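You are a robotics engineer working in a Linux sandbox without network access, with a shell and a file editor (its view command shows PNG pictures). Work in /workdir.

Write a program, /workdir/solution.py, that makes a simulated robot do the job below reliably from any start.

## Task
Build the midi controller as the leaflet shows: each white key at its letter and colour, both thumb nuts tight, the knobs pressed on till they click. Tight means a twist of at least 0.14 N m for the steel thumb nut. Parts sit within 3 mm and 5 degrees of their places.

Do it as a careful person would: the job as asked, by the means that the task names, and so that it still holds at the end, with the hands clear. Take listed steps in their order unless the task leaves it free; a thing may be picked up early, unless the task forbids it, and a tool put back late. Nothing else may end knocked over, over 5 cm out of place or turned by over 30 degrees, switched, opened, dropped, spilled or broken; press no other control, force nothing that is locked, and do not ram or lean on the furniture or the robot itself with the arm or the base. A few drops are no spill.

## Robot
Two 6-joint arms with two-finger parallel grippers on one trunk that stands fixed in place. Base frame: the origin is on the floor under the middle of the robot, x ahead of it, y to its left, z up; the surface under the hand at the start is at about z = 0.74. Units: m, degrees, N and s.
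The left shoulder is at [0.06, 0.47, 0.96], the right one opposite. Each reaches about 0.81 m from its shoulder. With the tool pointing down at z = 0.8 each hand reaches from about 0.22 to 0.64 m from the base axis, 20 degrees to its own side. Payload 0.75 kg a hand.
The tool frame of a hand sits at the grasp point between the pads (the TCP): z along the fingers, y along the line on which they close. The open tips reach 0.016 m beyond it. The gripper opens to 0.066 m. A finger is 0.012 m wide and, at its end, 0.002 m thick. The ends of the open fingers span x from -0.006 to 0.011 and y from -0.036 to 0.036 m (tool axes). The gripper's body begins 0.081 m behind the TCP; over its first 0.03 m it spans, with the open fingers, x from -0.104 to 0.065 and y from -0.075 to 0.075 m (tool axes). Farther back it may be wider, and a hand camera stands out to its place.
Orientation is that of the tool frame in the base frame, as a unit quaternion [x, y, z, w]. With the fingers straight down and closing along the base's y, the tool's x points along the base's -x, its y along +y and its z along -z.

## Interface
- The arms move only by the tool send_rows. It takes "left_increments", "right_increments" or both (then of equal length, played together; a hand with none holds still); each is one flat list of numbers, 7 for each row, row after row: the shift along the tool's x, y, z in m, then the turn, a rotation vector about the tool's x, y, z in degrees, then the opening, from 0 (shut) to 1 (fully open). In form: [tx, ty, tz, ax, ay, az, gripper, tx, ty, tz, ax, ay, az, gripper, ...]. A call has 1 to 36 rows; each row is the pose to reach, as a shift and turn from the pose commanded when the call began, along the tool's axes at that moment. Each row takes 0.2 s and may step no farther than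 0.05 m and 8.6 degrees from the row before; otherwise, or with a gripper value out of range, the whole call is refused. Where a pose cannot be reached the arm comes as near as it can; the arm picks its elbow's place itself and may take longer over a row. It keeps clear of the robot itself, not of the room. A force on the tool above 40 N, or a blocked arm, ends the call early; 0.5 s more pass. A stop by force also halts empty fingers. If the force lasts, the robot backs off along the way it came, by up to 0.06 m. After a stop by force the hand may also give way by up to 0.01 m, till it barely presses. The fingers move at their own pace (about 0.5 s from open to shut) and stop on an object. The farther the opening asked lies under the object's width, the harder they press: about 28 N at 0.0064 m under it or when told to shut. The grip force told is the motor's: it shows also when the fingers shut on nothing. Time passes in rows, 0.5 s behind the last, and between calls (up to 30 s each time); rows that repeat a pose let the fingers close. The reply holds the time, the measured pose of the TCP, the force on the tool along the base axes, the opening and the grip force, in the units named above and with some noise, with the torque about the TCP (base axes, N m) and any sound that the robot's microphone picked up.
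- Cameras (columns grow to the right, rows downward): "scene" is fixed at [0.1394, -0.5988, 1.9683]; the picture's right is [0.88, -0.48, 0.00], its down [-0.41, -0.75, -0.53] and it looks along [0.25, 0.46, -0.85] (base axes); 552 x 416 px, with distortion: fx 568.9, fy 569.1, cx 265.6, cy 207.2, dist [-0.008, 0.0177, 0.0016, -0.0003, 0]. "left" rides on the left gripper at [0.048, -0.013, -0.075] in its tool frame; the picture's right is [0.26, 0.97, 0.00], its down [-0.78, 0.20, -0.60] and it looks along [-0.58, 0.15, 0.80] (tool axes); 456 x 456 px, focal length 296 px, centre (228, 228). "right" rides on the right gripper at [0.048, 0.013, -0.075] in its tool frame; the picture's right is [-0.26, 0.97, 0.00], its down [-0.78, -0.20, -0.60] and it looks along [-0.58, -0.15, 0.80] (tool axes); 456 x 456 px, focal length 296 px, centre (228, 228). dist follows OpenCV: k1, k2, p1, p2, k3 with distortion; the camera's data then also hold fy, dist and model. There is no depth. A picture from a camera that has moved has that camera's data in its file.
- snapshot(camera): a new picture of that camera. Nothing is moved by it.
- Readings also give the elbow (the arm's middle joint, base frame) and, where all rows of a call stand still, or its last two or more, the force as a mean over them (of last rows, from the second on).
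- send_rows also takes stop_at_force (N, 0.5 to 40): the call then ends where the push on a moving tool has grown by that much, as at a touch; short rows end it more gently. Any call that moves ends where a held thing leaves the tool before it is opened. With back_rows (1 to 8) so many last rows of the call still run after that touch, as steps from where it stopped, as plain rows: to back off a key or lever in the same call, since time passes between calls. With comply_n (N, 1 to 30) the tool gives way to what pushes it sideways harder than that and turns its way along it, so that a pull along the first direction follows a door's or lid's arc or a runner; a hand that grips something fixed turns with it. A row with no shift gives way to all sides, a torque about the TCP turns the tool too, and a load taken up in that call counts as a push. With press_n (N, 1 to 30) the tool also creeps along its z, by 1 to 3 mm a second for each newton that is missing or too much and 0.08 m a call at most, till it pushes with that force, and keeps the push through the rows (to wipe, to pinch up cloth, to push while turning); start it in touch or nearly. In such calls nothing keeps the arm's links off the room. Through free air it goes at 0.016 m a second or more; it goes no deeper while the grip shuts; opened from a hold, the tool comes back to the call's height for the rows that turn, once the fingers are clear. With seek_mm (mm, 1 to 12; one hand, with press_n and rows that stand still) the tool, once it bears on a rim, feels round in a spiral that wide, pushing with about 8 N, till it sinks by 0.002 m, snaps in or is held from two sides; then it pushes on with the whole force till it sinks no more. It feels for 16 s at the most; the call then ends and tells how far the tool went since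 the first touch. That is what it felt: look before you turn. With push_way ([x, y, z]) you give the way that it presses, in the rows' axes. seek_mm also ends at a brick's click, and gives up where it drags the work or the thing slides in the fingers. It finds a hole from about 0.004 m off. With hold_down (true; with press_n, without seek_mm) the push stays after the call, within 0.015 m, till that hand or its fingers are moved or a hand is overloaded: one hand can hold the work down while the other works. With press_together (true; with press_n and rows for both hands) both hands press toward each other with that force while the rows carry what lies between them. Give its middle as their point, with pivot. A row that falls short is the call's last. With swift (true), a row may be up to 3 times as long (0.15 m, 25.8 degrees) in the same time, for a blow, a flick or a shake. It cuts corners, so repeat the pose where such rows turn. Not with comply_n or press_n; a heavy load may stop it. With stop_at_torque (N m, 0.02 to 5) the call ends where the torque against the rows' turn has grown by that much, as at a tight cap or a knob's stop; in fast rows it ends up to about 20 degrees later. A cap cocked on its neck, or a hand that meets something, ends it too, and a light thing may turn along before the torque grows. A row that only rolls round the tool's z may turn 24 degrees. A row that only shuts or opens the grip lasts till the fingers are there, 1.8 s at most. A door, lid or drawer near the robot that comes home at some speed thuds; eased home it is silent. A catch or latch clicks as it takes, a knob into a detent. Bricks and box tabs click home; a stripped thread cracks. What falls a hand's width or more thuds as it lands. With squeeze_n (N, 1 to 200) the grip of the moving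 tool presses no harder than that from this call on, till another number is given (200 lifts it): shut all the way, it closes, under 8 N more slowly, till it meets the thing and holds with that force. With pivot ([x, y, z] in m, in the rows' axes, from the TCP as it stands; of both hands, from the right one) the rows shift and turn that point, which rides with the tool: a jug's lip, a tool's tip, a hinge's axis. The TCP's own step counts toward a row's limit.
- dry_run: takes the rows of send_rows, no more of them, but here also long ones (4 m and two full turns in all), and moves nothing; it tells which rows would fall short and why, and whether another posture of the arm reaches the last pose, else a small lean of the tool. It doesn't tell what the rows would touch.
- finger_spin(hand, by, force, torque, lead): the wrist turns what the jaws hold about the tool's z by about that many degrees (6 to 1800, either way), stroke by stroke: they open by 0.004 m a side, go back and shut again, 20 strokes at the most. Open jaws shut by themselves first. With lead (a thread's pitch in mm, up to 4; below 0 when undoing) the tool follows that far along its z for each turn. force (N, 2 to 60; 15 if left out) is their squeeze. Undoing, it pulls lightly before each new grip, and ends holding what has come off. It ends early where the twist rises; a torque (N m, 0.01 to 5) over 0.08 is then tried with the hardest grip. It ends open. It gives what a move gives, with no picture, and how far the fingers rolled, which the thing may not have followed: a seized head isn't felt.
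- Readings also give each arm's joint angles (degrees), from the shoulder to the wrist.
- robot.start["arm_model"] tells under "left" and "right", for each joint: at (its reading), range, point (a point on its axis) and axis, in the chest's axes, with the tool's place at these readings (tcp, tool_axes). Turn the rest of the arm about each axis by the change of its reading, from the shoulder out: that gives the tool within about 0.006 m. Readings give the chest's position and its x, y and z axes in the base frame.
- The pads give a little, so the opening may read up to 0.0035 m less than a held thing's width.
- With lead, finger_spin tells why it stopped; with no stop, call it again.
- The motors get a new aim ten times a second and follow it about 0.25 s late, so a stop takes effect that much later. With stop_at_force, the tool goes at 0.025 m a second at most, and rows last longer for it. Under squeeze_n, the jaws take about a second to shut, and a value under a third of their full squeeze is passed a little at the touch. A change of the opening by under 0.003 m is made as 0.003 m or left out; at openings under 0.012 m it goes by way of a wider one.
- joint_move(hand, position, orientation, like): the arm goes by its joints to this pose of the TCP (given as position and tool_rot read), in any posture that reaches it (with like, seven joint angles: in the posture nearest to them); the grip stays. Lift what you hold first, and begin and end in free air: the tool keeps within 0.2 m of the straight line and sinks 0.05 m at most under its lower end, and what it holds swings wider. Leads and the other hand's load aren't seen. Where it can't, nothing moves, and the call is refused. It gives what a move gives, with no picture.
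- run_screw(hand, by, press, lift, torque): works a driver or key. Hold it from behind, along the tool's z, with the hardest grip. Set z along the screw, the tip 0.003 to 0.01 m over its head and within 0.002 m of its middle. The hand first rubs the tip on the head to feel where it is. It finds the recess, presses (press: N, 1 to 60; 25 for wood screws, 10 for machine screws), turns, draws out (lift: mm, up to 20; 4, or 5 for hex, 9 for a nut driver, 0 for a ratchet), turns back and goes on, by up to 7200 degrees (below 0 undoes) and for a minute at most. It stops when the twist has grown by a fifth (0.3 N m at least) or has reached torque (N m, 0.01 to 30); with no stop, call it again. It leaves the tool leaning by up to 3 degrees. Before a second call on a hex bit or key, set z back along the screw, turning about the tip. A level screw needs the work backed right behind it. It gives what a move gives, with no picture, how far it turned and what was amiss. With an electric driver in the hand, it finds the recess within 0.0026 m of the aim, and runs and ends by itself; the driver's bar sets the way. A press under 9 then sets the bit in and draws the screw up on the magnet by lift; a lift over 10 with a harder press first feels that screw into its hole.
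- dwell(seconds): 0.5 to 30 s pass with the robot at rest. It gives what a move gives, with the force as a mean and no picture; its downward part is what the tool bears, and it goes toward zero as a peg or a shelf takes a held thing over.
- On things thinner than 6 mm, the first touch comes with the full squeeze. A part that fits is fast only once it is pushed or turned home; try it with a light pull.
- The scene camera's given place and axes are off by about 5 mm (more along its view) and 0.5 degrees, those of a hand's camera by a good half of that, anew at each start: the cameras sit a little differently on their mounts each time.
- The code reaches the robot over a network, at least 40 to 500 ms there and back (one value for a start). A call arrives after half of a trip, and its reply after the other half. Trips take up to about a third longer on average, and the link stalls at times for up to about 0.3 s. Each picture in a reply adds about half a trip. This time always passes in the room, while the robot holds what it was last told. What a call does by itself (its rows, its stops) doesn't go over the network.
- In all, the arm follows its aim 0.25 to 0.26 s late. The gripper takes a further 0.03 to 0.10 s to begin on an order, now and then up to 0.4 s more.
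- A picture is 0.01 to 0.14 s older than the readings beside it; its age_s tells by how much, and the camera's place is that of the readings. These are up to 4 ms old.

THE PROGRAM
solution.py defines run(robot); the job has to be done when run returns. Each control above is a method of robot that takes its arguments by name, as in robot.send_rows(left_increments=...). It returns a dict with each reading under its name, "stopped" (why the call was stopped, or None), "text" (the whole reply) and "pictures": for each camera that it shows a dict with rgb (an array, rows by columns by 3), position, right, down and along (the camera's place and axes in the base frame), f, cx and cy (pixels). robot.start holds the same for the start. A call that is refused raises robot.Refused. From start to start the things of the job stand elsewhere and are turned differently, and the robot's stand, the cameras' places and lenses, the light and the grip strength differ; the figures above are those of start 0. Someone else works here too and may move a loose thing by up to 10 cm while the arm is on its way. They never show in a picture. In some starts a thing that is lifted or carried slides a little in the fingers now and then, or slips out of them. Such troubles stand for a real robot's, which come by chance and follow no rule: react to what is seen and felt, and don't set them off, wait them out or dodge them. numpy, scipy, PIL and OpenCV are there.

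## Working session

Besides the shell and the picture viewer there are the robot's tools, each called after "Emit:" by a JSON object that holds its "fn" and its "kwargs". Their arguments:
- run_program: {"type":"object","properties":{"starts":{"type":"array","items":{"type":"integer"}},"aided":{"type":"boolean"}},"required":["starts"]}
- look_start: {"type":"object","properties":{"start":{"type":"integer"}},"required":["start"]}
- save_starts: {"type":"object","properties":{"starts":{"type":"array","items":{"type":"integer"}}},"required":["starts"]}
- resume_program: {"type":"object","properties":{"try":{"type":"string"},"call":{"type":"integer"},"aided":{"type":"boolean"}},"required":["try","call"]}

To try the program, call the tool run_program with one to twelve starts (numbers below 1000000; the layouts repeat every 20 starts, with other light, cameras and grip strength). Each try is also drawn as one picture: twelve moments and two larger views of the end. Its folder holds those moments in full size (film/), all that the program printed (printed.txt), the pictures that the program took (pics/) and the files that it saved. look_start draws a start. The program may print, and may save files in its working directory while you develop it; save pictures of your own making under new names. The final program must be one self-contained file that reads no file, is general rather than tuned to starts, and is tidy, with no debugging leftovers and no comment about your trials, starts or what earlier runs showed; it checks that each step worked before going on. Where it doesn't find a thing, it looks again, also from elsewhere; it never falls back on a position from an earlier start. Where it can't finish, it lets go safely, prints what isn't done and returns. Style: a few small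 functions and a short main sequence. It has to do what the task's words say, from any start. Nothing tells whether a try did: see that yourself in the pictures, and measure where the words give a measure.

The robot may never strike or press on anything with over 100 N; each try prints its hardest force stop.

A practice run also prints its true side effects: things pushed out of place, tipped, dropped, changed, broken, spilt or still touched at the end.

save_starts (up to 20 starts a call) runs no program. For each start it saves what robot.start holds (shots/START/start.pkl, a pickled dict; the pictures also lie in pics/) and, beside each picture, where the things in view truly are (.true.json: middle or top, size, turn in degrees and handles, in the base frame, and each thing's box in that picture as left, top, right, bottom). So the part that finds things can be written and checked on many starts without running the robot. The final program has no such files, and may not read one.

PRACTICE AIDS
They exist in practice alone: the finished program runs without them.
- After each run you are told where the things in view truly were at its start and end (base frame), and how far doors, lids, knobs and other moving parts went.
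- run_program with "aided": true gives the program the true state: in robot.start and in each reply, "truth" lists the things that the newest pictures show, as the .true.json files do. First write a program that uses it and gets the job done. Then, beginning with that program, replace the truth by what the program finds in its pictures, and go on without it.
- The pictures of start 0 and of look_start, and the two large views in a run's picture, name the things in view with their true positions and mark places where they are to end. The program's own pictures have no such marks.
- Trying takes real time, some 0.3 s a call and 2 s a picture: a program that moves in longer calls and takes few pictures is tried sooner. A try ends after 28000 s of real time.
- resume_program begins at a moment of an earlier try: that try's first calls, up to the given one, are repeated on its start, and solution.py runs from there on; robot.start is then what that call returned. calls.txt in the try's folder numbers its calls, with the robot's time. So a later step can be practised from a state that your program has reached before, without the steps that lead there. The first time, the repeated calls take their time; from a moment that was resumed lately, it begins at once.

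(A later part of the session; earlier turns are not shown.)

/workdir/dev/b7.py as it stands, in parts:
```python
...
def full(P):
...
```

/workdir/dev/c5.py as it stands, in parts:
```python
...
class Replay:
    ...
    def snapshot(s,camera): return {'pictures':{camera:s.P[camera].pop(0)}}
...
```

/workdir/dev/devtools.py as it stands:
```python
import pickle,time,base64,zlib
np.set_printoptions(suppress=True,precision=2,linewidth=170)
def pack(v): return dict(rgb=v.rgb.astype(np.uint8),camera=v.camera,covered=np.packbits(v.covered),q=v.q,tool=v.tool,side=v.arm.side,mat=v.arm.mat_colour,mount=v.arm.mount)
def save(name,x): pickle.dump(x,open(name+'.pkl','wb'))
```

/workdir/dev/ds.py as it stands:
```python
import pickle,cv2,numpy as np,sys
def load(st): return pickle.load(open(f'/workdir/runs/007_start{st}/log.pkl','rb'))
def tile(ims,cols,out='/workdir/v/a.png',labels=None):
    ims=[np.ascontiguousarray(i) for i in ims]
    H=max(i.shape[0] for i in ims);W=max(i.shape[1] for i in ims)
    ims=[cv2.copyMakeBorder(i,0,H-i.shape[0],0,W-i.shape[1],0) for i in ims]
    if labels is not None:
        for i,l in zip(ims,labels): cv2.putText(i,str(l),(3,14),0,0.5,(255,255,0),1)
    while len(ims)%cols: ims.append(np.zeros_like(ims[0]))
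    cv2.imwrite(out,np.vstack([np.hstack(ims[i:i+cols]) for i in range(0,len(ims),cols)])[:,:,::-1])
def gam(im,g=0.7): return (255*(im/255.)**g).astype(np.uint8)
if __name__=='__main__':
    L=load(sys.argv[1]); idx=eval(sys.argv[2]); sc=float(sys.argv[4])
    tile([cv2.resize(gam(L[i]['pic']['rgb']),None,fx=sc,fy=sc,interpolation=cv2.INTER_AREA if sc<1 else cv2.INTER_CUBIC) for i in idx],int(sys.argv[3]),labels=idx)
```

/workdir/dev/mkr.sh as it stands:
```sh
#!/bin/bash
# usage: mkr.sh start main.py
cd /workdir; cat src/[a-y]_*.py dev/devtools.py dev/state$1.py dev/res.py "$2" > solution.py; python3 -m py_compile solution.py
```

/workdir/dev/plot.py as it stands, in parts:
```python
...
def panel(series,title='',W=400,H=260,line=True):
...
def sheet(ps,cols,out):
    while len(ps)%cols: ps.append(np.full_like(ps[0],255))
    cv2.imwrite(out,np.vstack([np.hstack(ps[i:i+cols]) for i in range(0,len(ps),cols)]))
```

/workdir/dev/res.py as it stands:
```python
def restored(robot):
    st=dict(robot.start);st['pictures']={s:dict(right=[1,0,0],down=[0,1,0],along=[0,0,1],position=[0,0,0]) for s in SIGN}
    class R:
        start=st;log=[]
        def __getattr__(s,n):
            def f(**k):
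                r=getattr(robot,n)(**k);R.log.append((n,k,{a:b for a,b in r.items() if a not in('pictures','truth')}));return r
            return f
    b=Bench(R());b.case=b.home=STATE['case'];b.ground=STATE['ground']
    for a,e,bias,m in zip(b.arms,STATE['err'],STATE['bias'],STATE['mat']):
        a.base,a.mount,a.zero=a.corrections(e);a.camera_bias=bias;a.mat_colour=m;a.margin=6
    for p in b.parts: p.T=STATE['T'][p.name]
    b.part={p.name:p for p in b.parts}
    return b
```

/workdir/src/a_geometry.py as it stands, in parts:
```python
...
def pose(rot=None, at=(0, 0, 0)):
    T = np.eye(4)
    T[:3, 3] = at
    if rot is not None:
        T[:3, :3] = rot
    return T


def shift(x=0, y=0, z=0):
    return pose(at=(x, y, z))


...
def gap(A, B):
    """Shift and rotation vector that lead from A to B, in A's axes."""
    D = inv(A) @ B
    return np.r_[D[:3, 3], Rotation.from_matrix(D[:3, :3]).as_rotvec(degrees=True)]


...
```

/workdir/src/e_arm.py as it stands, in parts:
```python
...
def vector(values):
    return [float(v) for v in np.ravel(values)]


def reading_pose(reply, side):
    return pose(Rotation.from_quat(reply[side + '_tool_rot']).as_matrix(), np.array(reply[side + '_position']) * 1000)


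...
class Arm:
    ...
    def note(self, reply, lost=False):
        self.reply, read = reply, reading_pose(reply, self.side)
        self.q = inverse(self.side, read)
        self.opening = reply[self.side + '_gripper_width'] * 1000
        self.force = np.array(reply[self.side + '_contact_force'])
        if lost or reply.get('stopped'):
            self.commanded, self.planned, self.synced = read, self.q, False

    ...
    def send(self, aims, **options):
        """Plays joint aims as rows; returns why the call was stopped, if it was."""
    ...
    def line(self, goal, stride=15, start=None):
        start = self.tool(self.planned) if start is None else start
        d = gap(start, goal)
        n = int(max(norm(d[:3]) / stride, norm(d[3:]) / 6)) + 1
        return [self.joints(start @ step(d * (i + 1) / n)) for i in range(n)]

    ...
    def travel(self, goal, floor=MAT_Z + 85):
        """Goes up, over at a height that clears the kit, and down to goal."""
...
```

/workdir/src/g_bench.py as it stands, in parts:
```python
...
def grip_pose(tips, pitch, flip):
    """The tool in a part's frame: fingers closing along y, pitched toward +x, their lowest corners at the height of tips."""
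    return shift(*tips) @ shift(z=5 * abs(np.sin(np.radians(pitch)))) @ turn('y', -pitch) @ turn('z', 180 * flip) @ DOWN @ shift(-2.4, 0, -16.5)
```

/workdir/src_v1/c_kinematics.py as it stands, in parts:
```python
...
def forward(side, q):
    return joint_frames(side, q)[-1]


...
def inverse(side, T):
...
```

```bash
cd /workdir/dev; cat > d1.py <<'E'
from lib import *
LOG=pickle.load(open(sys.argv[1],'rb'))
for tag,C,M,F,t in LOG:
    if tag=='up': continue
    d=M[:3,3]-C[:3,3];r=Rotation.from_matrix(M[:3,:3]@C[:3,:3].T).as_rotvec(degrees=True)
    print(f'{tag:9s}',d,r,'dq',inverse('left',M)-inverse('left',C),F,round(t,1))
E
python3 d1.py ../runs/011_start1/log.pkl
```

```text
hold      [ -3.42   4.85 -11.86] [1.03 1.31 0.89] dq [-0.06  0.85  0.45  0.2   0.59  0.59] [-4.5  5.9  1.2] 191.9
hold      [ -3.32   4.65 -11.76] [0.92 1.31 0.87] dq [-0.09  0.83  0.47  0.28  0.48  0.54] [-4.1  5.3  0.4] 193.1
hold      [ -3.12   4.45 -11.76] [0.95 1.2  0.76] dq [-0.07  0.84  0.49  0.15  0.39  0.54] [-5.2  4.9  1.8] 194.3
hold      [ -3.12   4.25 -11.66] [0.95 1.2  0.76] dq [-0.05  0.86  0.43  0.16  0.43  0.53] [-4.8  4.5  0.9] 195.5
tiny0.01  [ -3.03   4.05 -11.66] [0.95 1.2  0.76] dq [-0.04  0.9   0.36  0.17  0.46  0.52] [-3.6  4.2  0.9] 196.7
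tiny0.01  [ -2.82   3.75 -11.46] [0.95 1.2  0.76] dq [-0.04  0.95  0.22  0.2   0.54  0.48] [-3.7  4.6  0.7] 198.0
tiny0.01  [ -2.83   3.65 -11.46] [0.95 1.2  0.76] dq [-0.03  0.96  0.2   0.2   0.56  0.49] [-3.4  3.7  0. ] 199.2
tiny0.01  [ -2.82   3.45 -11.46] [0.95 1.2  0.76] dq [-0.02  0.99  0.14  0.21  0.58  0.49] [-3.   3.5  1.2] 200.4
tiny0.01  [ -2.73   3.35 -11.46] [0.94 1.09 0.76] dq [0.01 0.98 0.19 0.06 0.5  0.62] [-3.2  2.2  1.5] 201.6
tiny0.01  [ -3.02   3.15 -11.56] [0.94 1.09 0.76] dq [0.05 0.98 0.21 0.04 0.5  0.68] [-2.2  3.4  1.3] 202.8
tiny0.1   [ -3.12   3.15 -11.56] [0.97 1.09 0.65] dq [0.05 0.96 0.26 0.05 0.46 0.57] [-1.8  1.5  1.3] 204.0
tiny0.1   [ -3.02   3.05 -11.56] [0.97 1.09 0.65] dq [0.05 0.99 0.21 0.06 0.48 0.55] [-1.4  1.4  0.4] 205.2
tiny0.1   [ -3.12   3.05 -11.66] [0.97 1.09 0.65] dq [0.06 0.98 0.23 0.04 0.46 0.58] [-1.3  1.1 -0.1] 206.4
tiny0.1   [ -3.02   2.95 -11.66] [1.   1.09 0.54] dq [0.05 1.   0.21 0.07 0.45 0.44] [-1.7  1.5  0.4] 207.7
tiny0.1   [ -3.12   2.95 -11.66] [1.   1.09 0.54] dq [0.06 0.98 0.23 0.06 0.44 0.45] [-1.2  1.3  0.2] 208.9
tiny0.1   [ -3.02   2.85 -11.76] [1.   1.09 0.54] dq [0.06 1.02 0.19 0.07 0.45 0.45] [-1.4  1.4  1.4] 210.1
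tiny0.3   [ -3.32   2.85 -11.76] [1.   1.09 0.54] dq [0.08 0.98 0.26 0.05 0.43 0.49] [-0.8  1.1 -0.2] 211.3
tiny0.3   [ -3.02   2.85 -11.76] [1.   1.09 0.54] dq [0.06 1.02 0.19 0.07 0.45 0.45] [-0.6  1.7 -0.2] 212.5
tiny0.3   [ -3.32   2.75 -11.86] [1.   1.09 0.54] dq [0.09 1.   0.24 0.04 0.43 0.5 ] [-1.9  0.4  0.7] 213.7
tiny0.3   [ -2.82   2.55 -11.86] [1.   1.09 0.54] dq [0.07 1.1  0.07 0.08 0.49 0.43] [ 1.3 -0.9  0.7] 214.9
tiny0.3   [ -3.22   2.65 -11.96] [1.   1.09 0.54] dq [0.09 1.04 0.19 0.05 0.44 0.5 ] [ 2.3 -3.1  0.1] 216.1
tiny0.3   [ -2.92   2.75 -12.16] [1.   1.09 0.54] dq [0.06 1.08 0.16 0.06 0.42 0.46] [ 1.1 -0.4  1. ] 217.3
down1     [-2.62  2.25 -5.56] [0.74 0.73 0.12] dq [ 0.05  0.34  0.27  0.15  0.44 -0.07] [ 0.3 -0.7  1.4] 219.6
down1     [-1.62  0.95 -5.16] [0.62 0.62 0.1 ] dq [ 0.06  0.53 -0.13  0.17  0.49 -0.11] [ 0.4 -0.3  2.8] 221.8
down1     [-2.12  1.55 -5.56] [0.74 0.73 0.12] dq [ 0.06  0.5  -0.03  0.2   0.57 -0.13] [ 0.6 -1.4  1.4] 224.0
down1     [-1.32  0.35 -6.16] [ 0.65  0.73 -0.02] dq [ 0.05  0.76 -0.38  0.33  0.53 -0.35] [ 0.5 -0.6  3.1] 226.2
down1     [-2.72  2.25 -9.46] [ 0.91  0.94 -0.08] dq [ 0.02  0.74  0.27  0.24  0.24 -0.28] [ 2.1 -2.8  1.9] 228.4
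down4     [-2.32  1.85 -7.46] [ 0.65  0.73 -0.02] dq [ 0.02  0.53  0.32  0.17  0.1  -0.12] [1.  0.3 1.9] 231.3
down4     [-2.62  1.75 -6.86] [ 0.8   0.84 -0.1 ] dq [ 0.04  0.52  0.16  0.29  0.38 -0.36] [-0.5  0.2  1.9] 234.1
down4     [-1.72  1.25 -5.46] [ 0.65  0.73 -0.02] dq [ 0.01  0.52 -0.09  0.32  0.47 -0.35] [ 0.7 -1.3  2.4] 236.9
down4     [-0.92  0.45 -5.86] [ 0.65  0.62 -0.01] dq [ 0.03  0.74 -0.37  0.21  0.48 -0.28] [ 1.1 -0.8  2.6] 239.8
down4     [-1.52  0.95 -6.36] [0.77 0.73 0.01] dq [ 0.05  0.72 -0.26  0.23  0.56 -0.28] [ 0.3 -0.2  2.6] 242.6
down16    [-2.32  1.85 -8.06] [0.77 0.84 0.01] dq [ 0.02  0.66  0.16  0.23  0.27 -0.19] [ 1.6 -1.   2.3] 248.0
down16    [-1.82  1.55 -6.36] [0.74 0.73 0.12] dq [ 0.04  0.61 -0.05  0.18  0.49 -0.12] [ 0.7 -0.3  2.2] 253.2
down16    [-1.72  1.15 -5.66] [0.62 0.62 0.1 ] dq [ 0.06  0.53 -0.03  0.14  0.39 -0.06] [ 1.  -0.9  2. ] 258.5
down16    [-2.02  1.25 -5.96] [ 0.54  0.62 -0.04] dq [ 0.03  0.44  0.2   0.19  0.14 -0.15] [ 1.  -1.6  3. ] 263.7
down16    [-1.92  1.15 -4.46] [0.63 0.73 0.1 ] dq [ 0.04  0.44 -0.14  0.34  0.63 -0.27] [ 0.3 -2.   3.3] 269.0
updown    [-2.12  1.35 -5.66] [0.62 0.62 0.1 ] dq [ 0.07  0.45  0.12  0.11  0.34 -0.  ] [ 0.8 -0.7  2.2] 271.2
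updown    [-2.12  1.35 -6.66] [0.63 0.73 0.1 ] dq [ 0.05  0.57  0.08  0.22  0.31 -0.07] [ 1.2 -0.7  1.8] 273.4
updown    [-1.92  1.05 -6.26] [0.77 0.73 0.01] dq [ 0.07  0.64 -0.15  0.21  0.53 -0.23] [ 1.  -0.1  1.8] 275.6
updown    [-1.92  0.95 -6.76] [ 0.65  0.73 -0.02] dq [ 0.05  0.65 -0.05  0.25  0.34 -0.22] [ 2.1 -1.4  1.5] 277.9
updown    [-2.12  1.25 -6.76] [0.74 0.73 0.12] dq [ 0.08  0.64 -0.04  0.15  0.46 -0.04] [ 1.1 -1.9  1.2] 280.1
stair0    [-2.72  1.35 -7.06] [0.74 0.84 0.12] dq [ 0.1   0.61  0.05  0.25  0.48 -0.07] [ 1.5 -0.9  2.2] 281.1
stair0    [-3.12  1.05 -7.16] [0.63 0.73 0.1 ] dq [0.15 0.52 0.26 0.13 0.23 0.12] [ 1.5 -0.8  1.3] 282.1
stair0    [-3.62  1.15 -8.06] [0.77 0.84 0.01] dq [0.18 0.59 0.29 0.16 0.29 0.02] [-1.4  2.6  1.9] 283.1
stair0    [-4.12  1.25 -8.16] [0.77 0.84 0.01] dq [0.21 0.52 0.44 0.12 0.23 0.1 ] [-1.9  1.2  1. ] 284.2
stair0    [-4.62  1.35 -8.46] [0.77 0.84 0.01] dq [0.25 0.47 0.6  0.06 0.14 0.2 ] [-2.9  2.9  2. ] 285.2
stair0    [-5.42  1.45 -8.56] [0.77 0.84 0.01] dq [0.31 0.36 0.82 0.   0.06 0.33] [-2.1  2.3  1.6] 286.2
stair0    [-5.82  1.55 -8.66] [0.77 0.84 0.01] dq [ 0.33  0.3   0.95 -0.03  0.01  0.4 ] [-1.9  1.9  0.7] 287.2
stair0    [ -6.52   1.85 -11.46] [0.99 0.94 0.06] dq [ 0.4   0.54  1.05 -0.2  -0.03  0.62] [-5.4  4.4  1.2] 288.2
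stair1    [ -6.42   1.25 -11.46] [0.99 0.94 0.06] dq [ 0.44  0.64  0.87 -0.18  0.06  0.62] [-3.8  3.   1. ] 289.2
stair1    [ -6.32   0.85 -11.46] [0.99 0.94 0.06] dq [ 0.46  0.71  0.74 -0.17  0.13  0.61] [-2.2  0.3  0.7] 290.2
stair1    [ -6.22   0.35 -11.56] [0.99 0.94 0.06] dq [ 0.49  0.8   0.59 -0.16  0.19  0.61] [-1.5  0.6  0.6] 291.2
stair1    [ -6.12  -0.15 -11.56] [0.99 0.94 0.06] dq [ 0.52  0.88  0.44 -0.15  0.26  0.61] [ 1.6 -1.6  0.8] 292.3
stair1    [ -6.12  -0.45 -11.76] [0.99 0.94 0.06] dq [ 0.54  0.94  0.37 -0.15  0.28  0.63] [ 2.3 -2.8  0.6] 293.3
stair1    [ -5.92  -0.15 -12.46] [1.   1.08 0.06] dq [0.47 1.02 0.32 0.02 0.29 0.47] [ 1.7 -3.6  0.6] 294.3
stair1    [ -5.92  -0.45 -12.66] [1.   1.08 0.06] dq [0.49 1.08 0.25 0.01 0.31 0.49] [ 1.9 -3.5  0.9] 295.4
stair1    [ -5.92  -0.75 -12.76] [1.   1.08 0.06] dq [0.52 1.13 0.18 0.01 0.34 0.5 ] [ 2.6 -3.   0.1] 296.4
stair2    [ -5.92   0.15 -14.36] [1.08 1.19 0.2 ] dq [ 0.46  1.24  0.29 -0.01  0.3   0.62] [ 3.1 -5.4 -0.1] 297.4
stair2    [ -5.92   0.35 -14.96] [1.2  1.19 0.23] dq [ 0.47  1.31  0.28 -0.12  0.35  0.69] [ 3.1 -3.5  0.2] 298.4
stair2    [ -5.92   0.45 -15.46] [1.11 1.19 0.09] dq [ 0.43  1.27  0.45 -0.06  0.09  0.57] [ 0.8 -2.3 -0.1] 299.6
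stair2    [ -6.12   0.85 -15.96] [1.23 1.3  0.12] dq [ 0.42  1.32  0.44 -0.01  0.21  0.52] [-0.8  0.3 -1.3] 300.6
stair2    [ -6.12   1.05 -16.46] [1.34 1.3  0.14] dq [ 0.43  1.38  0.42 -0.11  0.26  0.58] [-2.9  2.9 -0.9] 301.6
stair2    [ -6.12   1.25 -16.86] [1.34 1.41 0.14] dq [0.39 1.42 0.41 0.02 0.29 0.46] [ 0.3 -0.8 -1.4] 302.6
stair2    [ -6.12   1.35 -17.36] [1.34 1.41 0.14] dq [ 0.38  1.44  0.46 -0.    0.21  0.5 ] [-1.2  0.7 -1.4] 303.6
stair2    [ -6.32   1.85 -17.96] [1.43 1.41 0.28] dq [ 0.4   1.46  0.56 -0.14  0.23  0.72] [-1.5  0.8 -1.9] 304.6
hold      [ -6.22   1.85 -17.76] [1.43 1.41 0.28] dq [ 0.39  1.46  0.52 -0.13  0.27  0.69] [-1.   0.4 -1.4] 305.9
hold      [ -6.12   1.85 -17.56] [1.43 1.41 0.28] dq [ 0.38  1.45  0.49 -0.11  0.3   0.66] [-1.3  0.7 -0.4] 307.1
hold      [ -6.02   1.75 -17.46] [1.43 1.41 0.28] dq [ 0.38  1.47  0.43 -0.1   0.33  0.64] [-1.5  0.  -1.4] 308.3
hold      [ -5.92   1.75 -17.26] [1.31 1.41 0.25] dq [ 0.34  1.41  0.5  -0.01  0.21  0.58] [-0.6  0.1 -1. ] 309.5
```

```bash
cd /workdir; cat > dev/x3.py <<'E'
def run(robot):
    b=restored(robot);L,R=b.arms;LOG=[]
    G=b.case@shift(-20,60,90)@grip_pose((0,0,0),25,1)
    L.travel(G)
    def go(tag,a,n=2):
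        L.send([a]*n);LOG.append((tag,a.copy(),L.q.copy(),np.array(L.reply['left_joint angles']),reading_pose(L.reply,'left'),L.force.copy(),np.array(L.reply['left_moment']),L.reply['clock']))
    a0=inverse('left',L.commanded)
    for k in range(3):
        b.robot.dwell(seconds=10);go('dw',a0)
    for j,amp in ((0,.9),(1,1.6),(2,1.2),(3,.9),(4,.9),(5,.9)):
        for v in np.r_[np.linspace(0,1,11)[1:],np.linspace(1,-1,21)[1:],np.linspace(-1,0,11)[1:]]:
            go('j%d'%j,a0+np.eye(6)[j]*amp*v)
        b.robot.dwell(seconds=10);go('dw',a0)
    save('log',(LOG,b.robot.log[-3:]))
    p=b.robot.snapshot(camera='left')['pictures']['left'];print({k:v for k,v in p.items() if k!='rgb'})
E
dev/mkr.sh 1 dev/x3.py
```

```text
(no output)
```

Emit:
{"fn": "resume_program", "kwargs": {"try": "009_start1", "call": 102}}

```text
start 1: the program ran to its end; ended at 541 s after 264 calls; force stops 0; side effects: none; picture: runs/012_start1/film.png
truly, at the start (base frame, m): contact strip middle [0.45, -0.2, 0.762], turned -90.0 degrees; low c key middle [0.567, 0.303, 0.756], turned -90.0 degrees; black key middle [0.565, -0.12, 0.761], turned -90.0 degrees; d key middle [0.402, 0.251, 0.756], turned -90.0 degrees; black key middle [0.565, -0.161, 0.761], turned -90.0 degrees; e key middle [0.567, 0.199, 0.756], turned -90.0 degrees; f key middle [0.39, 0.469, 0.747], turned -53.0 degrees; black key middle [0.565, -0.202, 0.761], turned -90.0 degrees; g key middle [0.402, 0.199, 0.756], turned -90.0 degrees; black key middle [0.565, -0.243, 0.761], turned -90.0 degrees; a key middle [0.567, 0.251, 0.756], turned -90.0 degrees; black key middle [0.433, -0.4, 0.752], turned 167.0 degrees; b key middle [0.379, 0.291, 0.756], turned -89.0 degrees; high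 c key middle [0.593, 0.417, 0.753], turned 50.0 degrees; control rail middle [0.367, 0.04, 0.768], turned -90.0 degrees; steel thumb nut middle [0.377, -0.112, 0.757], turned 138.0 degrees
truly, at the end (base frame, m): contact strip middle [0.45, -0.2, 0.762], turned -90.0 degrees; low c key middle [0.567, 0.303, 0.756], turned -90.0 degrees; black key middle [0.565, -0.12, 0.761], turned -90.0 degrees; d key middle [0.402, 0.251, 0.756], turned -90.0 degrees; black key middle [0.565, -0.161, 0.761], turned -90.0 degrees; e key middle [0.567, 0.199, 0.756], turned -90.0 degrees; f key middle [0.39, 0.469, 0.747], turned -53.0 degrees; black key middle [0.565, -0.202, 0.761], turned -90.0 degrees; g key middle [0.402, 0.199, 0.756], turned -90.0 degrees; black key middle [0.565, -0.243, 0.761], turned -90.0 degrees; a key middle [0.567, 0.251, 0.756], turned -90.0 degrees; black key middle [0.433, -0.4, 0.752], turned 167.0 degrees; b key middle [0.379, 0.291, 0.756], turned -89.0 degrees; high c key middle [0.593, 0.417, 0.753], turned 50.0 degrees; control rail middle [0.367, 0.04, 0.768], turned -90.0 degrees; steel thumb nut middle [0.377, -0.112, 0.757], turned 138.0 degrees
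{'position': array([0.5 , 0.1 , 0.94]), 'right': array([ 0.17, -0.98,  0.11]), 'down': array([-0.97, -0.15,  0.19]), 'along': array([-0.17, -0.14, -0.98]), 'f': 295.9, 'cx': 228.0, 'cy': 228.0, 'age_s': 0.094}
```

```bash
cd /workdir/dev; cat plot.py; cat > d2.py <<'E'
from lib import *
LOG,tail=pickle.load(open(sys.argv[1],'rb'))
a0=LOG[0][1];q0=LOG[2][2]
W,H=440,300;ims=[]
for j in range(6):
    im=np.full((H,W,3),255,np.uint8);R=[l for l in LOG if l[0]=='j%d'%j]
    def P(k,v): return (int(10+k*10.5),int(H/2-v*80))
    for v in np.arange(-1.5,1.6,.5): cv2.line(im,P(0,v),P(40,v),(220,220,220))
    for i,c in enumerate([(255,0,0),(0,160,0),(0,0,255),(255,150,0),(200,0,200),(0,200,200)]):
        cv2.polylines(im,[np.array([P(k,l[2][i]-q0[i]) for k,l in enumerate(R)])],False,c,2 if i==j else 1)
    cv2.polylines(im,[np.array([P(k,l[1][j]-a0[j]) for k,l in enumerate(R)])],False,(0,0,0),1)
    ims.append(im)
tile(ims,3,out='../v/a.png')
for l in LOG:
    if l[0]=='dw': print(l[2]-l[1],l[5],l[6],l[3],l[2])
E
python3 d2.py ../runs/012_start1/log.pkl
```

```text
import cv2,numpy as np
COL=[(255,0,0),(0,140,0),(0,0,255),(0,160,200),(200,0,200),(160,160,0),(0,0,0),(120,120,120)]
def panel(series,title='',W=400,H=260,line=True):
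    im=np.full((H,W,3),255,np.uint8)
    X=np.concatenate([s[0] for s in series]);Y=np.concatenate([s[1] for s in series])
    x0,x1,y0,y1=X.min(),X.max(),Y.min(),Y.max(); x1+=1e-9;y1+=1e-9
    f=lambda x,y:(int(40+(x-x0)/(x1-x0)*(W-50)),int(H-20-(y-y0)/(y1-y0)*(H-40)))
    if y0<0<y1: cv2.line(im,f(x0,0),f(x1,0),(200,200,200))
    for k,(x,y) in enumerate(series):
        P=[f(a,b) for a,b in zip(x,y)]
        for i,p in enumerate(P):
            cv2.circle(im,p,2,COL[k%8],-1)
            if line and i: cv2.line(im,P[i-1],p,COL[k%8],1)
    for t,p in ((f'{y1:.2f}',(0,24)),(f'{y0:.2f}',(0,H-20)),(f'{x0:.2f}',(40,H-4)),(f'{x1:.2f}',(W-50,H-4)),(title,(60,12))): cv2.putText(im,t,p,0,0.4,(0,0,0))
    return im
def sheet(ps,cols,out):
    while len(ps)%cols: ps.append(np.full_like(ps[0],255))
    cv2.imwrite(out,np.vstack([np.hstack(ps[i:i+cols]) for i in range(0,len(ps),cols)]))
[-0.03  0.95  0.18  0.31  0.47  0.32] [-3.2  2.7  0.7] [-0.04  0.04  0.07] [  47.8   38.6    0.    75.5  -24.7   49.  -121.3] [  47.76   38.67   75.47  -24.68   49.   -121.25]
[0.01 1.07 0.   0.34 0.51 0.21] [-1.9  1.9  1.9] [-0.02  0.02  0.05] [  47.8   38.8    0.    75.4  -24.8   49.  -121.3] [  47.79   38.79   75.3   -24.65   49.04 -121.37]
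[ 0.04  1.16 -0.05  0.33  0.46  0.15] [-1.8  1.2  0.7] [0.   0.03 0.04] [  47.9   38.8    0.    75.3  -24.8   48.9 -121.4] [  47.83   38.89   75.24  -24.66   48.99 -121.43]
[-0.23  1.13  0.41  0.24  0.22  0.04] [ 0.2 -0.3  0. ] [0.04 0.06 0.02] [  47.6   38.8    0.    75.7  -24.9   48.7 -121.5] [  47.56   38.85   75.7   -24.75   48.75 -121.53]
[ 0.01  0.96  0.11 -0.06  0.53  0.19] [-3.4  3.5  0.1] [-0.05 -0.06  0.01] [  47.8   38.6    0.    75.5  -25.    49.  -121.5] [  47.8    38.68   75.4   -25.05   49.07 -121.38]
[-0.01  1.11  0.5   0.4   0.13 -0.15] [-1.3 -0.3 -1. ] [-0.04 -0.06  0.02] [  47.8   38.7    0.    76.   -24.7   48.5 -121.7] [  47.78   38.83   75.8   -24.58   48.66 -121.73]
[ 0.07  1.02  0.65 -0.1  -0.25  0.18] [ 2.1 -1.4 -0.2] [ 0.04 -0.03 -0.01] [  47.8   38.8    0.    75.8  -25.    48.4 -121.5] [  47.86   38.74   75.95  -25.09   48.28 -121.39]
[-0.    1.13  0.18  0.12  0.23 -0.06] [-2.4  2.8  0.4] [-0.03 -0.08 -0.04] [  47.8   38.9    0.    75.4  -24.9   48.8 -121.7] [  47.78   38.86   75.48  -24.86   48.76 -121.63]
[ 0.01  1.17  0.38  0.3   0.34 -0.36] [-1.2  1.7  0.1] [-0.01 -0.03 -0.1 ] [  47.8   38.8    0.    75.8  -24.7   48.8 -121.9] [  47.8    38.89   75.68  -24.68   48.87 -121.94]
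```

View /workdir/v/a.png

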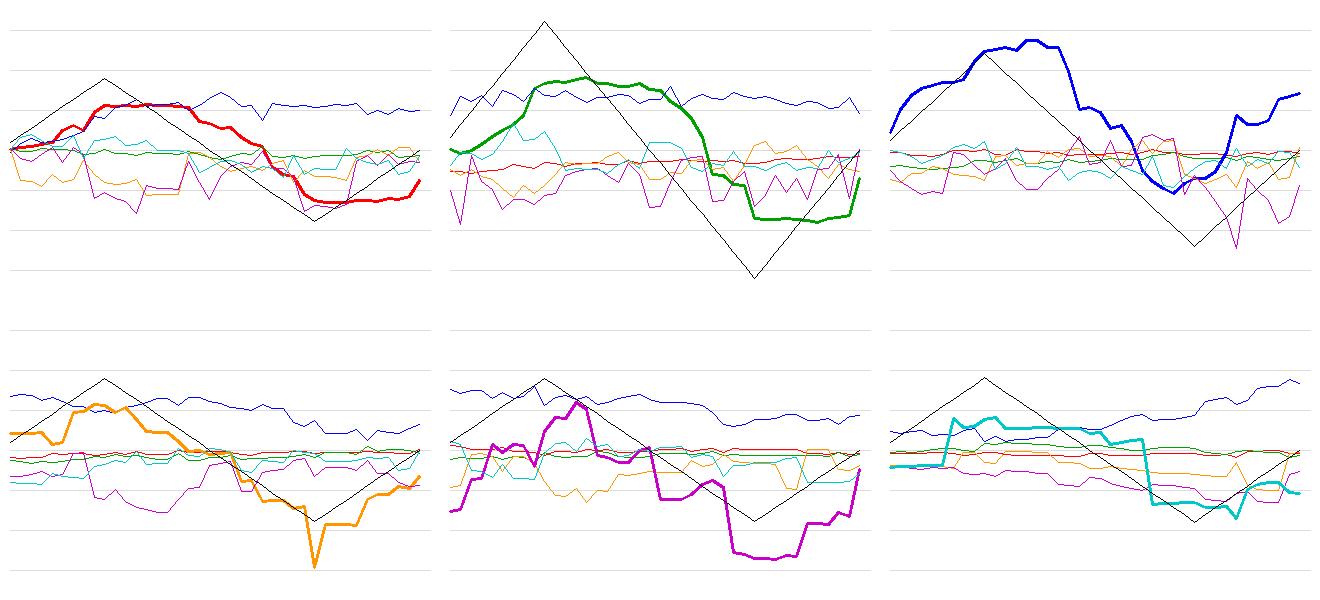

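```bash
cd /workdir/dev; cat > d3.py <<'E'
from lib import *
from plot import panel,sheet
LOG,tail=pickle.load(open(sys.argv[1],'rb'))
def jac(side,q):
    T=forward(side,q);J=[]
    for j in range(6):
        U=forward(side,q+np.eye(6)[j]*1e-3);J.append(np.r_[(U[:3,3]-T[:3,3])/1000,Rotation.from_matrix(U[:3,:3]@T[:3,:3].T).as_rotvec()]/np.radians(1e-3))
    return np.array(J)
tau=np.array([jac('left',l[2])@np.r_[l[5],l[6]] for l in LOG]);A=np.array([l[1] for l in LOG]);Q=np.array([l[2] for l in LOG]);JA=np.array([np.delete(l[3],2) for l in LOG])
ps=[];n=np.arange(len(LOG))
for j in range(6):
    ps.append(panel([(Q[:,j]-A[:,j],tau[:,j])],f'tau{j} vs q-aim',W=450,H=240))
for j in range(6):
    ps.append(panel([(n,Q[:,j]-A[:,j]),(n,tau[:,j]/[4,4,3,.5,.5,.3][j])],f'{j} q-aim, tau/k',W=450,H=240))
sheet(ps,3,'../v/a.png')
E
python3 d3.py ../runs/012_start1/log.pkl
```

```text
(no output)
```

View /workdir/v/a.png

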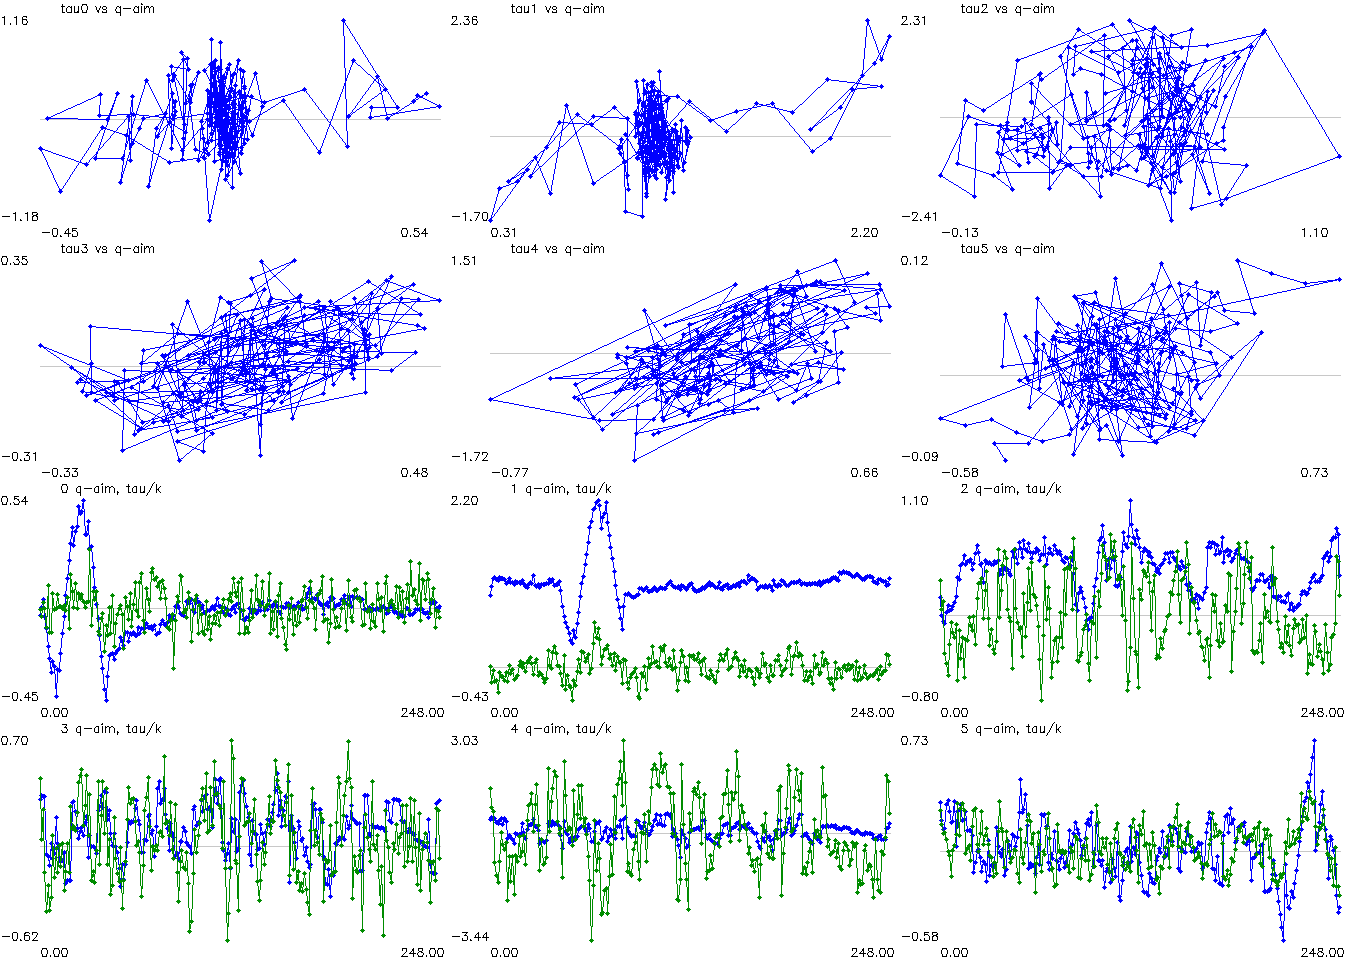

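```bash
cd /workdir; cat > dev/x4.py <<'E'
def run(robot):
    b=restored(robot);L,R=b.arms;LOG=[]
    G=b.case@shift(-20,60,90)@grip_pose((0,0,0),25,1)
    L.travel(G)
    def log(tag): LOG.append((tag,L.commanded.copy(),reading_pose(L.reply,'left'),L.force.copy(),L.reply['clock']))
    def raw(tag,Ts,**k):
        rows=[np.r_[gap(L.commanded,T)/(1000,1000,1000,1,1,1),1.0] for T in Ts];L.commanded=Ts[-1]
        L.note(b.robot.send_rows(left_increments=vector(rows),**k));log(tag)
    def jm(tag,T):
        L.note(b.robot.joint_move(hand='left',position=vector(T[:3,3]/1000),like=L.reply['left_joint angles'],orientation=vector(Rotation.from_matrix(T[:3,:3]).as_quat())));L.commanded=T;log(tag)
    C=L.commanded.copy()
    print(b.robot.dry_run(left_increments=[0.001,0,0,0,0,0,1]))
    tang=np.array([.74,.67,0])
    for d in (1,5):
        for k in range(12): raw('alt%g'%d,[pose(at=tang*d*(k%2))@C]*2)
    for k in range(10): raw('inout',[pose(at=tang*5)@C,C,C])
    for d in (1,5):
        for k in range(12): jm('jm%g'%d,pose(at=tang*d*(k%2))@C)
    for k in range(8):
        jm('up',shift(z=20)@C);jm('jmdown',C)
    print(L.reply['text'])
    save('log',LOG)
E
dev/mkr.sh 1 dev/x4.py
```

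```text
(no output)
```

Emit:
{"fn": "resume_program", "kwargs": {"try": "009_start1", "call": 102}}

```text
start 1: the program ran to its end; ended at 261 s after 80 calls; force stops 0; side effects: none; picture: runs/013_start1/film.png
truly, at the start (base frame, m): contact strip middle [0.45, -0.2, 0.762], turned -90.0 degrees; low c key middle [0.567, 0.303, 0.756], turned -90.0 degrees; black key middle [0.565, -0.12, 0.761], turned -90.0 degrees; d key middle [0.402, 0.251, 0.756], turned -90.0 degrees; black key middle [0.565, -0.161, 0.761], turned -90.0 degrees; e key middle [0.567, 0.199, 0.756], turned -90.0 degrees; f key middle [0.39, 0.469, 0.747], turned -53.0 degrees; black key middle [0.565, -0.202, 0.761], turned -90.0 degrees; g key middle [0.402, 0.199, 0.756], turned -90.0 degrees; black key middle [0.565, -0.243, 0.761], turned -90.0 degrees; a key middle [0.567, 0.251, 0.756], turned -90.0 degrees; black key middle [0.433, -0.4, 0.752], turned 167.0 degrees; b key middle [0.379, 0.291, 0.756], turned -89.0 degrees; high c key middle [0.593, 0.417, 0.753], turned 50.0 degrees; control rail middle [0.367, 0.04, 0.768], turned -90.0 degrees; steel thumb nut middle [0.377, -0.112, 0.757], turned 138.0 degrees
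truly, at the end (base frame, m): contact strip middle [0.45, -0.2, 0.762], turned -90.0 degrees; low c key middle [0.567, 0.303, 0.756], turned -90.0 degrees; black key middle [0.565, -0.12, 0.761], turned -90.0 degrees; d key middle [0.402, 0.251, 0.756], turned -90.0 degrees; black key middle [0.565, -0.161, 0.761], turned -90.0 degrees; e key middle [0.567, 0.199, 0.756], turned -90.0 degrees; f key middle [0.39, 0.469, 0.747], turned -53.0 degrees; black key middle [0.565, -0.202, 0.761], turned -90.0 degrees; g key middle [0.402, 0.199, 0.756], turned -90.0 degrees; black key middle [0.565, -0.243, 0.761], turned -90.0 degrees; a key middle [0.567, 0.251, 0.756], turned -90.0 degrees; black key middle [0.433, -0.4, 0.752], turned 167.0 degrees; b key middle [0.379, 0.291, 0.756], turned -89.0 degrees; high c key middle [0.593, 0.417, 0.753], turned 50.0 degrees; control rail middle [0.367, 0.04, 0.768], turned -90.0 degrees; steel thumb nut middle [0.316, -0.175, 0.757], turned 57.0 degrees
{'stopped': None, 'text': 'every row is in reach', 'every row is in reach': '', 'pictures': {}}
clock: 261.2
left_position: [0.493, 0.0888, 0.8611]
left_tool_rot: [0.972, -0.026, 0.233, 0.01]
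left_contact_force: [1.6, -0.8, 2.0]
left_moment: [0.04, 0.04, -0.04]
left_gripper_width: 0.0659
left_gripper_force: 0.1
left_joint angles: [47.6, 38.3, 0.0, 75.3, -24.7, 48.9, -121.9]
left_elbow: [0.2168, 0.2978, 1.1591]
right_position: [0.2307, -0.433, 0.9275]
right_tool_rot: [-0.008, 1.0, -0.029, 0.008]
right_contact_force: [0.1, -1.0, -0.8]
right_moment: [0.0, -0.01, 0.02]
right_gripper_width: 0.0659
right_gripper_force: 0.0
right_joint angles: [16.2, -30.2, 0.0, 144.3, -3.7, 66.0, 16.7]
right_elbow: [-0.0359, -0.4981, 1.249]
chest position: [-0.0, 0.0, 0.9599]
chest axes: [[1.0, 0.0, 0.0], [0.0, 1.0, 0.0], [0.0, 0.0, 1.0]]
```

```bash
cd /workdir/dev; python3 d1.py ../runs/013_start1/log.pkl
```

```text
alt1      [ -3.12   4.45 -11.26] [0.95 1.31 0.76] dq [-0.1   0.82  0.37  0.34  0.55  0.35] [-4.3  5.1  0.5] 192.0
alt1      [ -3.46   3.18 -11.16] [0.75 1.2  0.59] dq [-0.01  0.8   0.43  0.33  0.28  0.38] [-1.7  2.5  0.5] 193.0
alt1      [ -2.62   3.85 -11.16] [0.86 1.2  0.62] dq [-0.1   0.87  0.31  0.31  0.4   0.27] [-2.7  3.   1.2] 194.0
alt1      [ -3.36   3.08 -11.26] [0.75 1.2  0.59] dq [-0.01  0.84  0.38  0.34  0.29  0.38] [-1.4  0.8  0.7] 195.0
alt1      [ -2.62   3.65 -11.26] [0.78 1.09 0.48] dq [-0.1   0.81  0.47  0.23  0.12  0.27] [-0.1  0.3  0.6] 196.0
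alt1      [ -3.26   2.68 -11.26] [0.78 1.09 0.48] dq [0.03 0.86 0.37 0.21 0.22 0.39] [ 0.3 -0.8  1. ] 197.0
alt1      [ -2.52   3.35 -11.36] [0.78 1.09 0.48] dq [-0.08  0.87  0.38  0.24  0.16  0.27] [ 0.6 -0.7  1.3] 198.1
alt1      [ -3.26   2.68 -11.46] [0.8  1.09 0.37] dq [0.02 0.87 0.4  0.22 0.16 0.28] [-1.8  1.8  1. ] 199.1
alt1      [ -2.52   3.35 -11.46] [0.92 1.09 0.4 ] dq [-0.06  0.92  0.3   0.19  0.26  0.18] [-2.   2.2  0.4] 200.1
alt1      [ -3.26   2.68 -11.56] [0.92 1.09 0.4 ] dq [0.05 0.93 0.31 0.14 0.3  0.32] [-2.9  2.7  0.3] 201.1
alt1      [ -2.52   3.35 -11.56] [0.92 1.09 0.4 ] dq [-0.06  0.93  0.31  0.18  0.25  0.19] [-0.5  0.4 -0.4] 202.1
alt1      [ -3.26   2.68 -11.56] [0.92 1.09 0.4 ] dq [0.05 0.93 0.31 0.14 0.3  0.32] [-2.9  1.3  0.5] 203.1
alt5      [ -2.62   3.55 -11.66] [1.03 1.19 0.42] dq [-0.06  0.98  0.2   0.26  0.46  0.09] [-3.3  3.5  0.2] 204.1
alt5      [ -5.52   0.5  -11.66] [0.97 1.08 0.18] dq [0.39 0.93 0.33 0.05 0.36 0.46] [-1.5  0.3  1.4] 205.2
alt5      [ -1.72   3.75 -11.66] [0.97 1.08 0.18] dq [-0.17  0.96  0.27  0.26  0.17 -0.18] [-0.4  1.9  0.3] 206.2
alt5      [ -5.42   0.5  -11.66] [0.97 1.08 0.18] dq [0.39 0.94 0.31 0.06 0.37 0.45] [-0.8 -1.4  1. ] 207.2
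alt5      [ -1.62   3.85 -11.76] [0.97 1.08 0.18] dq [-0.19  0.97  0.28  0.26  0.15 -0.19] [ 2. -3.  1.] 208.2
alt5      [ -5.52   0.5  -11.86] [0.97 1.08 0.18] dq [0.39 0.95 0.34 0.04 0.34 0.48] [-3.3  3.3  0. ] 209.2
alt5      [ -1.92   3.95 -11.96] [0.97 1.19 0.17] dq [-0.2   0.96  0.29  0.39  0.19 -0.28] [-1.   2.2  0.2] 210.2
alt5      [ -5.42   0.3  -11.86] [0.89 1.08 0.04] dq [0.36 0.92 0.39 0.14 0.19 0.31] [-0.1 -1.2  0.7] 211.3
alt5      [ -2.22   4.25 -12.46] [0.97 1.19 0.17] dq [-0.2   0.93  0.47  0.34  0.07 -0.21] [ 3.9 -4.   0. ] 212.3
alt5      [ -6.02   1.   -12.66] [1.11 1.19 0.09] dq [0.39 0.95 0.46 0.07 0.35 0.36] [-4.   3.1  0.1] 213.3
alt5      [ -2.22   4.45 -12.56] [1.08 1.19 0.2 ] dq [-0.18  0.96  0.43  0.26  0.18 -0.17] [-0.2  1.   0.5] 214.3
alt5      [ -5.92   1.2  -12.66] [1.08 1.19 0.2 ] dq [0.38 0.95 0.47 0.05 0.37 0.47] [-1.7  1.1  1. ] 215.3
inout     [ -2.22   4.45 -12.66] [1.08 1.19 0.2 ] dq [-0.18  0.97  0.43  0.25  0.17 -0.16] [-0.4  0.9  0.9] 216.5
inout     [ -2.22   4.45 -12.66] [1.08 1.19 0.2 ] dq [-0.18  0.97  0.43  0.25  0.17 -0.16] [-0.8  2.  -0.2] 217.8
inout     [ -2.22   4.45 -12.66] [1.08 1.19 0.2 ] dq [-0.18  0.97  0.43  0.25  0.17 -0.16] [-1.6  2.4  0.3] 219.0
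inout     [ -2.22   4.45 -12.66] [1.08 1.19 0.2 ] dq [-0.18  0.97  0.43  0.25  0.17 -0.16] [-0.2  0.5  0.7] 220.2
inout     [ -2.22   4.45 -12.66] [1.08 1.19 0.2 ] dq [-0.18  0.97  0.43  0.25  0.17 -0.16] [-0.8  2.3  1. ] 221.4
inout     [ -2.12   4.85 -12.26] [1.17 1.3  0.34] dq [-0.21  0.99  0.28  0.35  0.45 -0.21] [-4.7  5.3  0.7] 222.6
inout     [ -1.82   4.35 -12.06] [1.06 1.19 0.31] dq [-0.2   0.99  0.26  0.3   0.32 -0.14] [-1.   0.2  0.6] 223.8
inout     [ -1.82   3.85 -11.96] [0.97 1.19 0.17] dq [-0.2   0.99  0.25  0.4   0.21 -0.3 ] [-0.8  1.5  1.2] 225.1
inout     [ -1.72   3.85 -11.96] [0.97 1.08 0.18] dq [-0.18  0.97  0.31  0.24  0.12 -0.16] [ 1.6 -0.3  1.4] 226.3
inout     [ -1.72   3.65 -12.06] [0.97 1.08 0.18] dq [-0.16  1.01  0.27  0.24  0.13 -0.15] [ 2.9 -2.8  1.4] 227.5
jm1       [ -1.82   3.75 -12.16] [0.97 1.08 0.18] dq [-0.16  0.99  0.32  0.23  0.1  -0.13] [ 1.5 -1.2  0. ] 228.3
jm1       [ -2.56   3.08 -12.26] [0.97 1.08 0.18] dq [-0.05  1.    0.33  0.18  0.13  0.  ] [-0.5 -0.2  1.6] 229.2
jm1       [ -2.02   4.05 -12.36] [1.06 1.19 0.31] dq [-0.16  1.04  0.24  0.27  0.31 -0.08] [0.1 2.1 0.2] 230.0
jm1       [ -2.76   3.38 -12.36] [1.06 1.19 0.31] dq [-0.05  1.04  0.25  0.23  0.35  0.04] [-0.8  2.1  0. ] 230.8
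jm1       [ -2.02   3.95 -12.36] [1.06 1.19 0.31] dq [-0.15  1.05  0.22  0.28  0.32 -0.08] [0.6 0.3 0.3] 231.6
jm1       [ -2.76   3.28 -12.36] [1.06 1.19 0.31] dq [-0.04  1.05  0.22  0.24  0.36  0.04] [ 0.1 -1.3  1.1] 232.4
jm1       [ -2.12   3.95 -12.46] [1.06 1.19 0.31] dq [-0.14  1.05  0.25  0.26  0.3  -0.06] [ 0.3  0.  -0.2] 233.2
jm1       [ -2.86   3.28 -12.46] [1.06 1.19 0.31] dq [-0.03  1.05  0.25  0.22  0.35  0.07] [-1.4  1.8 -0.3] 234.0
jm1       [ -2.12   3.95 -12.46] [1.06 1.19 0.31] dq [-0.14  1.05  0.25  0.26  0.3  -0.06] [ 0.  -0.1  0.3] 234.8
jm1       [ -2.86   3.28 -12.46] [1.06 1.19 0.31] dq [-0.03  1.05  0.25  0.22  0.35  0.07] [ 1.3 -1.5 -0.3] 235.7
jm1       [ -2.12   3.95 -12.46] [1.06 1.19 0.31] dq [-0.14  1.05  0.25  0.26  0.3  -0.06] [0.3 0.9 0.1] 236.4
jm1       [ -2.96   3.38 -12.66] [1.06 1.19 0.31] dq [-0.03  1.04  0.31  0.21  0.3   0.1 ] [ 1.2 -1.4  0. ] 237.3
jm5       [ -2.22   4.15 -12.66] [1.06 1.19 0.31] dq [-0.15  1.02  0.33  0.24  0.24 -0.03] [-1.6  1.4 -0.2] 238.1
jm5       [ -5.22   1.   -12.76] [0.97 1.19 0.17] dq [0.3  1.02 0.35 0.17 0.28 0.34] [-0.2 -1.   0.1] 238.9
jm5       [ -1.42   4.65 -12.86] [1.08 1.19 0.2 ] dq [-0.26  1.06  0.31  0.29  0.17 -0.27] [-0.5  0.7  0.6] 239.7
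jm5       [ -5.12   1.4  -12.86] [1.08 1.19 0.2 ] dq [0.29 1.04 0.34 0.09 0.37 0.36] [-1.9  0.6  1.9] 240.6
jm5       [ -1.42   4.65 -12.86] [1.08 1.19 0.2 ] dq [-0.26  1.06  0.31  0.29  0.17 -0.27] [ 0.2  0.3 -0.2] 241.5
jm5       [ -5.12   1.4  -12.86] [1.08 1.19 0.2 ] dq [0.29 1.04 0.34 0.09 0.37 0.36] [-1.   0.2  0.5] 242.3
jm5       [ -1.42   4.65 -12.86] [1.08 1.19 0.2 ] dq [-0.26  1.06  0.31  0.29  0.17 -0.27] [-0.1  0.4  0.4] 243.2
jm5       [ -5.12   1.4  -12.86] [1.08 1.19 0.2 ] dq [0.29 1.04 0.34 0.09 0.37 0.36] [-0.5  0.8  1. ] 244.0
jm5       [ -1.32   4.65 -12.86] [1.08 1.19 0.2 ] dq [-0.27  1.07  0.28  0.3   0.18 -0.29] [-0.1 -0.1  0.1] 244.8
jm5       [ -5.02   1.4  -12.96] [1.08 1.19 0.2 ] dq [0.29 1.06 0.32 0.09 0.36 0.35] [-1.1  0.5  0.9] 245.6
jm5       [ -1.32   4.65 -12.96] [1.08 1.19 0.2 ] dq [-0.27  1.08  0.29  0.3   0.16 -0.28] [1.  1.2 0.4] 246.5
jm5       [ -5.02   1.4  -12.96] [1.08 1.19 0.2 ] dq [0.29 1.06 0.32 0.09 0.36 0.35] [-1.3  1.3 -0.8] 247.3
jmdown    [ 0.08  3.35 -5.86] [0.6  0.73 0.21] dq [-0.28  0.51  0.01  0.35  0.32 -0.38] [ 0.9 -1.2  2.7] 249.0
jmdown    [ 0.38  2.95 -5.16] [0.57 0.73 0.32] dq [-0.27  0.56 -0.22  0.39  0.52 -0.34] [ 1.6 -0.7  2.4] 250.8
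jmdown    [-0.12  3.15 -6.06] [0.6  0.84 0.2 ] dq [-0.28  0.56 -0.08  0.49  0.41 -0.48] [ 1.1 -1.2  2.2] 252.5
jmdown    [-0.22  3.05 -6.16] [0.6  0.84 0.2 ] dq [-0.26  0.57 -0.07  0.48  0.41 -0.45] [ 0.8 -0.7  2.1] 254.2
jmdown    [ 0.18  2.45 -5.36] [0.6  0.73 0.21] dq [-0.22  0.61 -0.27  0.39  0.51 -0.42] [ 1.4 -0.1  1.9] 256.0
jmdown    [-0.22  2.65 -5.86] [0.6  0.73 0.21] dq [-0.2   0.57 -0.1   0.34  0.4  -0.32] [ 0.4 -0.9  1.7] 257.7
jmdown    [-0.52  2.85 -5.96] [0.6  0.84 0.2 ] dq [-0.22  0.55 -0.06  0.47  0.44 -0.42] [-0.4 -0.4  2.9] 259.5
jmdown    [-0.42  2.55 -5.96] [0.63 0.84 0.09] dq [-0.22  0.59 -0.14  0.5   0.45 -0.56] [ 1.6 -0.8  2. ] 261.2
```

```bash
cd /workdir; cat > dev/x5.py <<'E'
def run(robot):
    b=restored(robot);L,R=b.arms;LOG=[]
    G=b.case@shift(-20,60,90)@grip_pose((0,0,0),25,1)
    L.travel(G)
    def go(tag,a,n=2):
        T=forward('left',a)
        L.note(b.robot.joint_move(hand='left',position=vector(T[:3,3]/1000),like=L.reply['left_joint angles'],orientation=vector(Rotation.from_matrix(T[:3,:3]).as_quat())));L.commanded=T
        LOG.append((tag,a.copy(),L.q.copy(),np.array(L.reply['left_joint angles']),reading_pose(L.reply,'left'),L.force.copy(),np.array(L.reply['left_moment']),L.reply['clock']))
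    a0=inverse('left',L.commanded)
    for k in range(3):
        go('dw',a0);b.robot.dwell(seconds=5)
    for j,amp in ((0,.9),(1,1.6),(2,1.2),(3,.9),(4,.9),(5,.9)):
        for v in np.r_[np.linspace(0,1,11)[1:],np.linspace(1,-1,21)[1:],np.linspace(-1,0,11)[1:]]:
            go('j%d'%j,a0+np.eye(6)[j]*amp*v)
        b.robot.dwell(seconds=5);go('dw',a0)
    save('log',(LOG,b.robot.log[-3:]))
E
dev/mkr.sh 1 dev/x5.py
```

```text
(no output)
```

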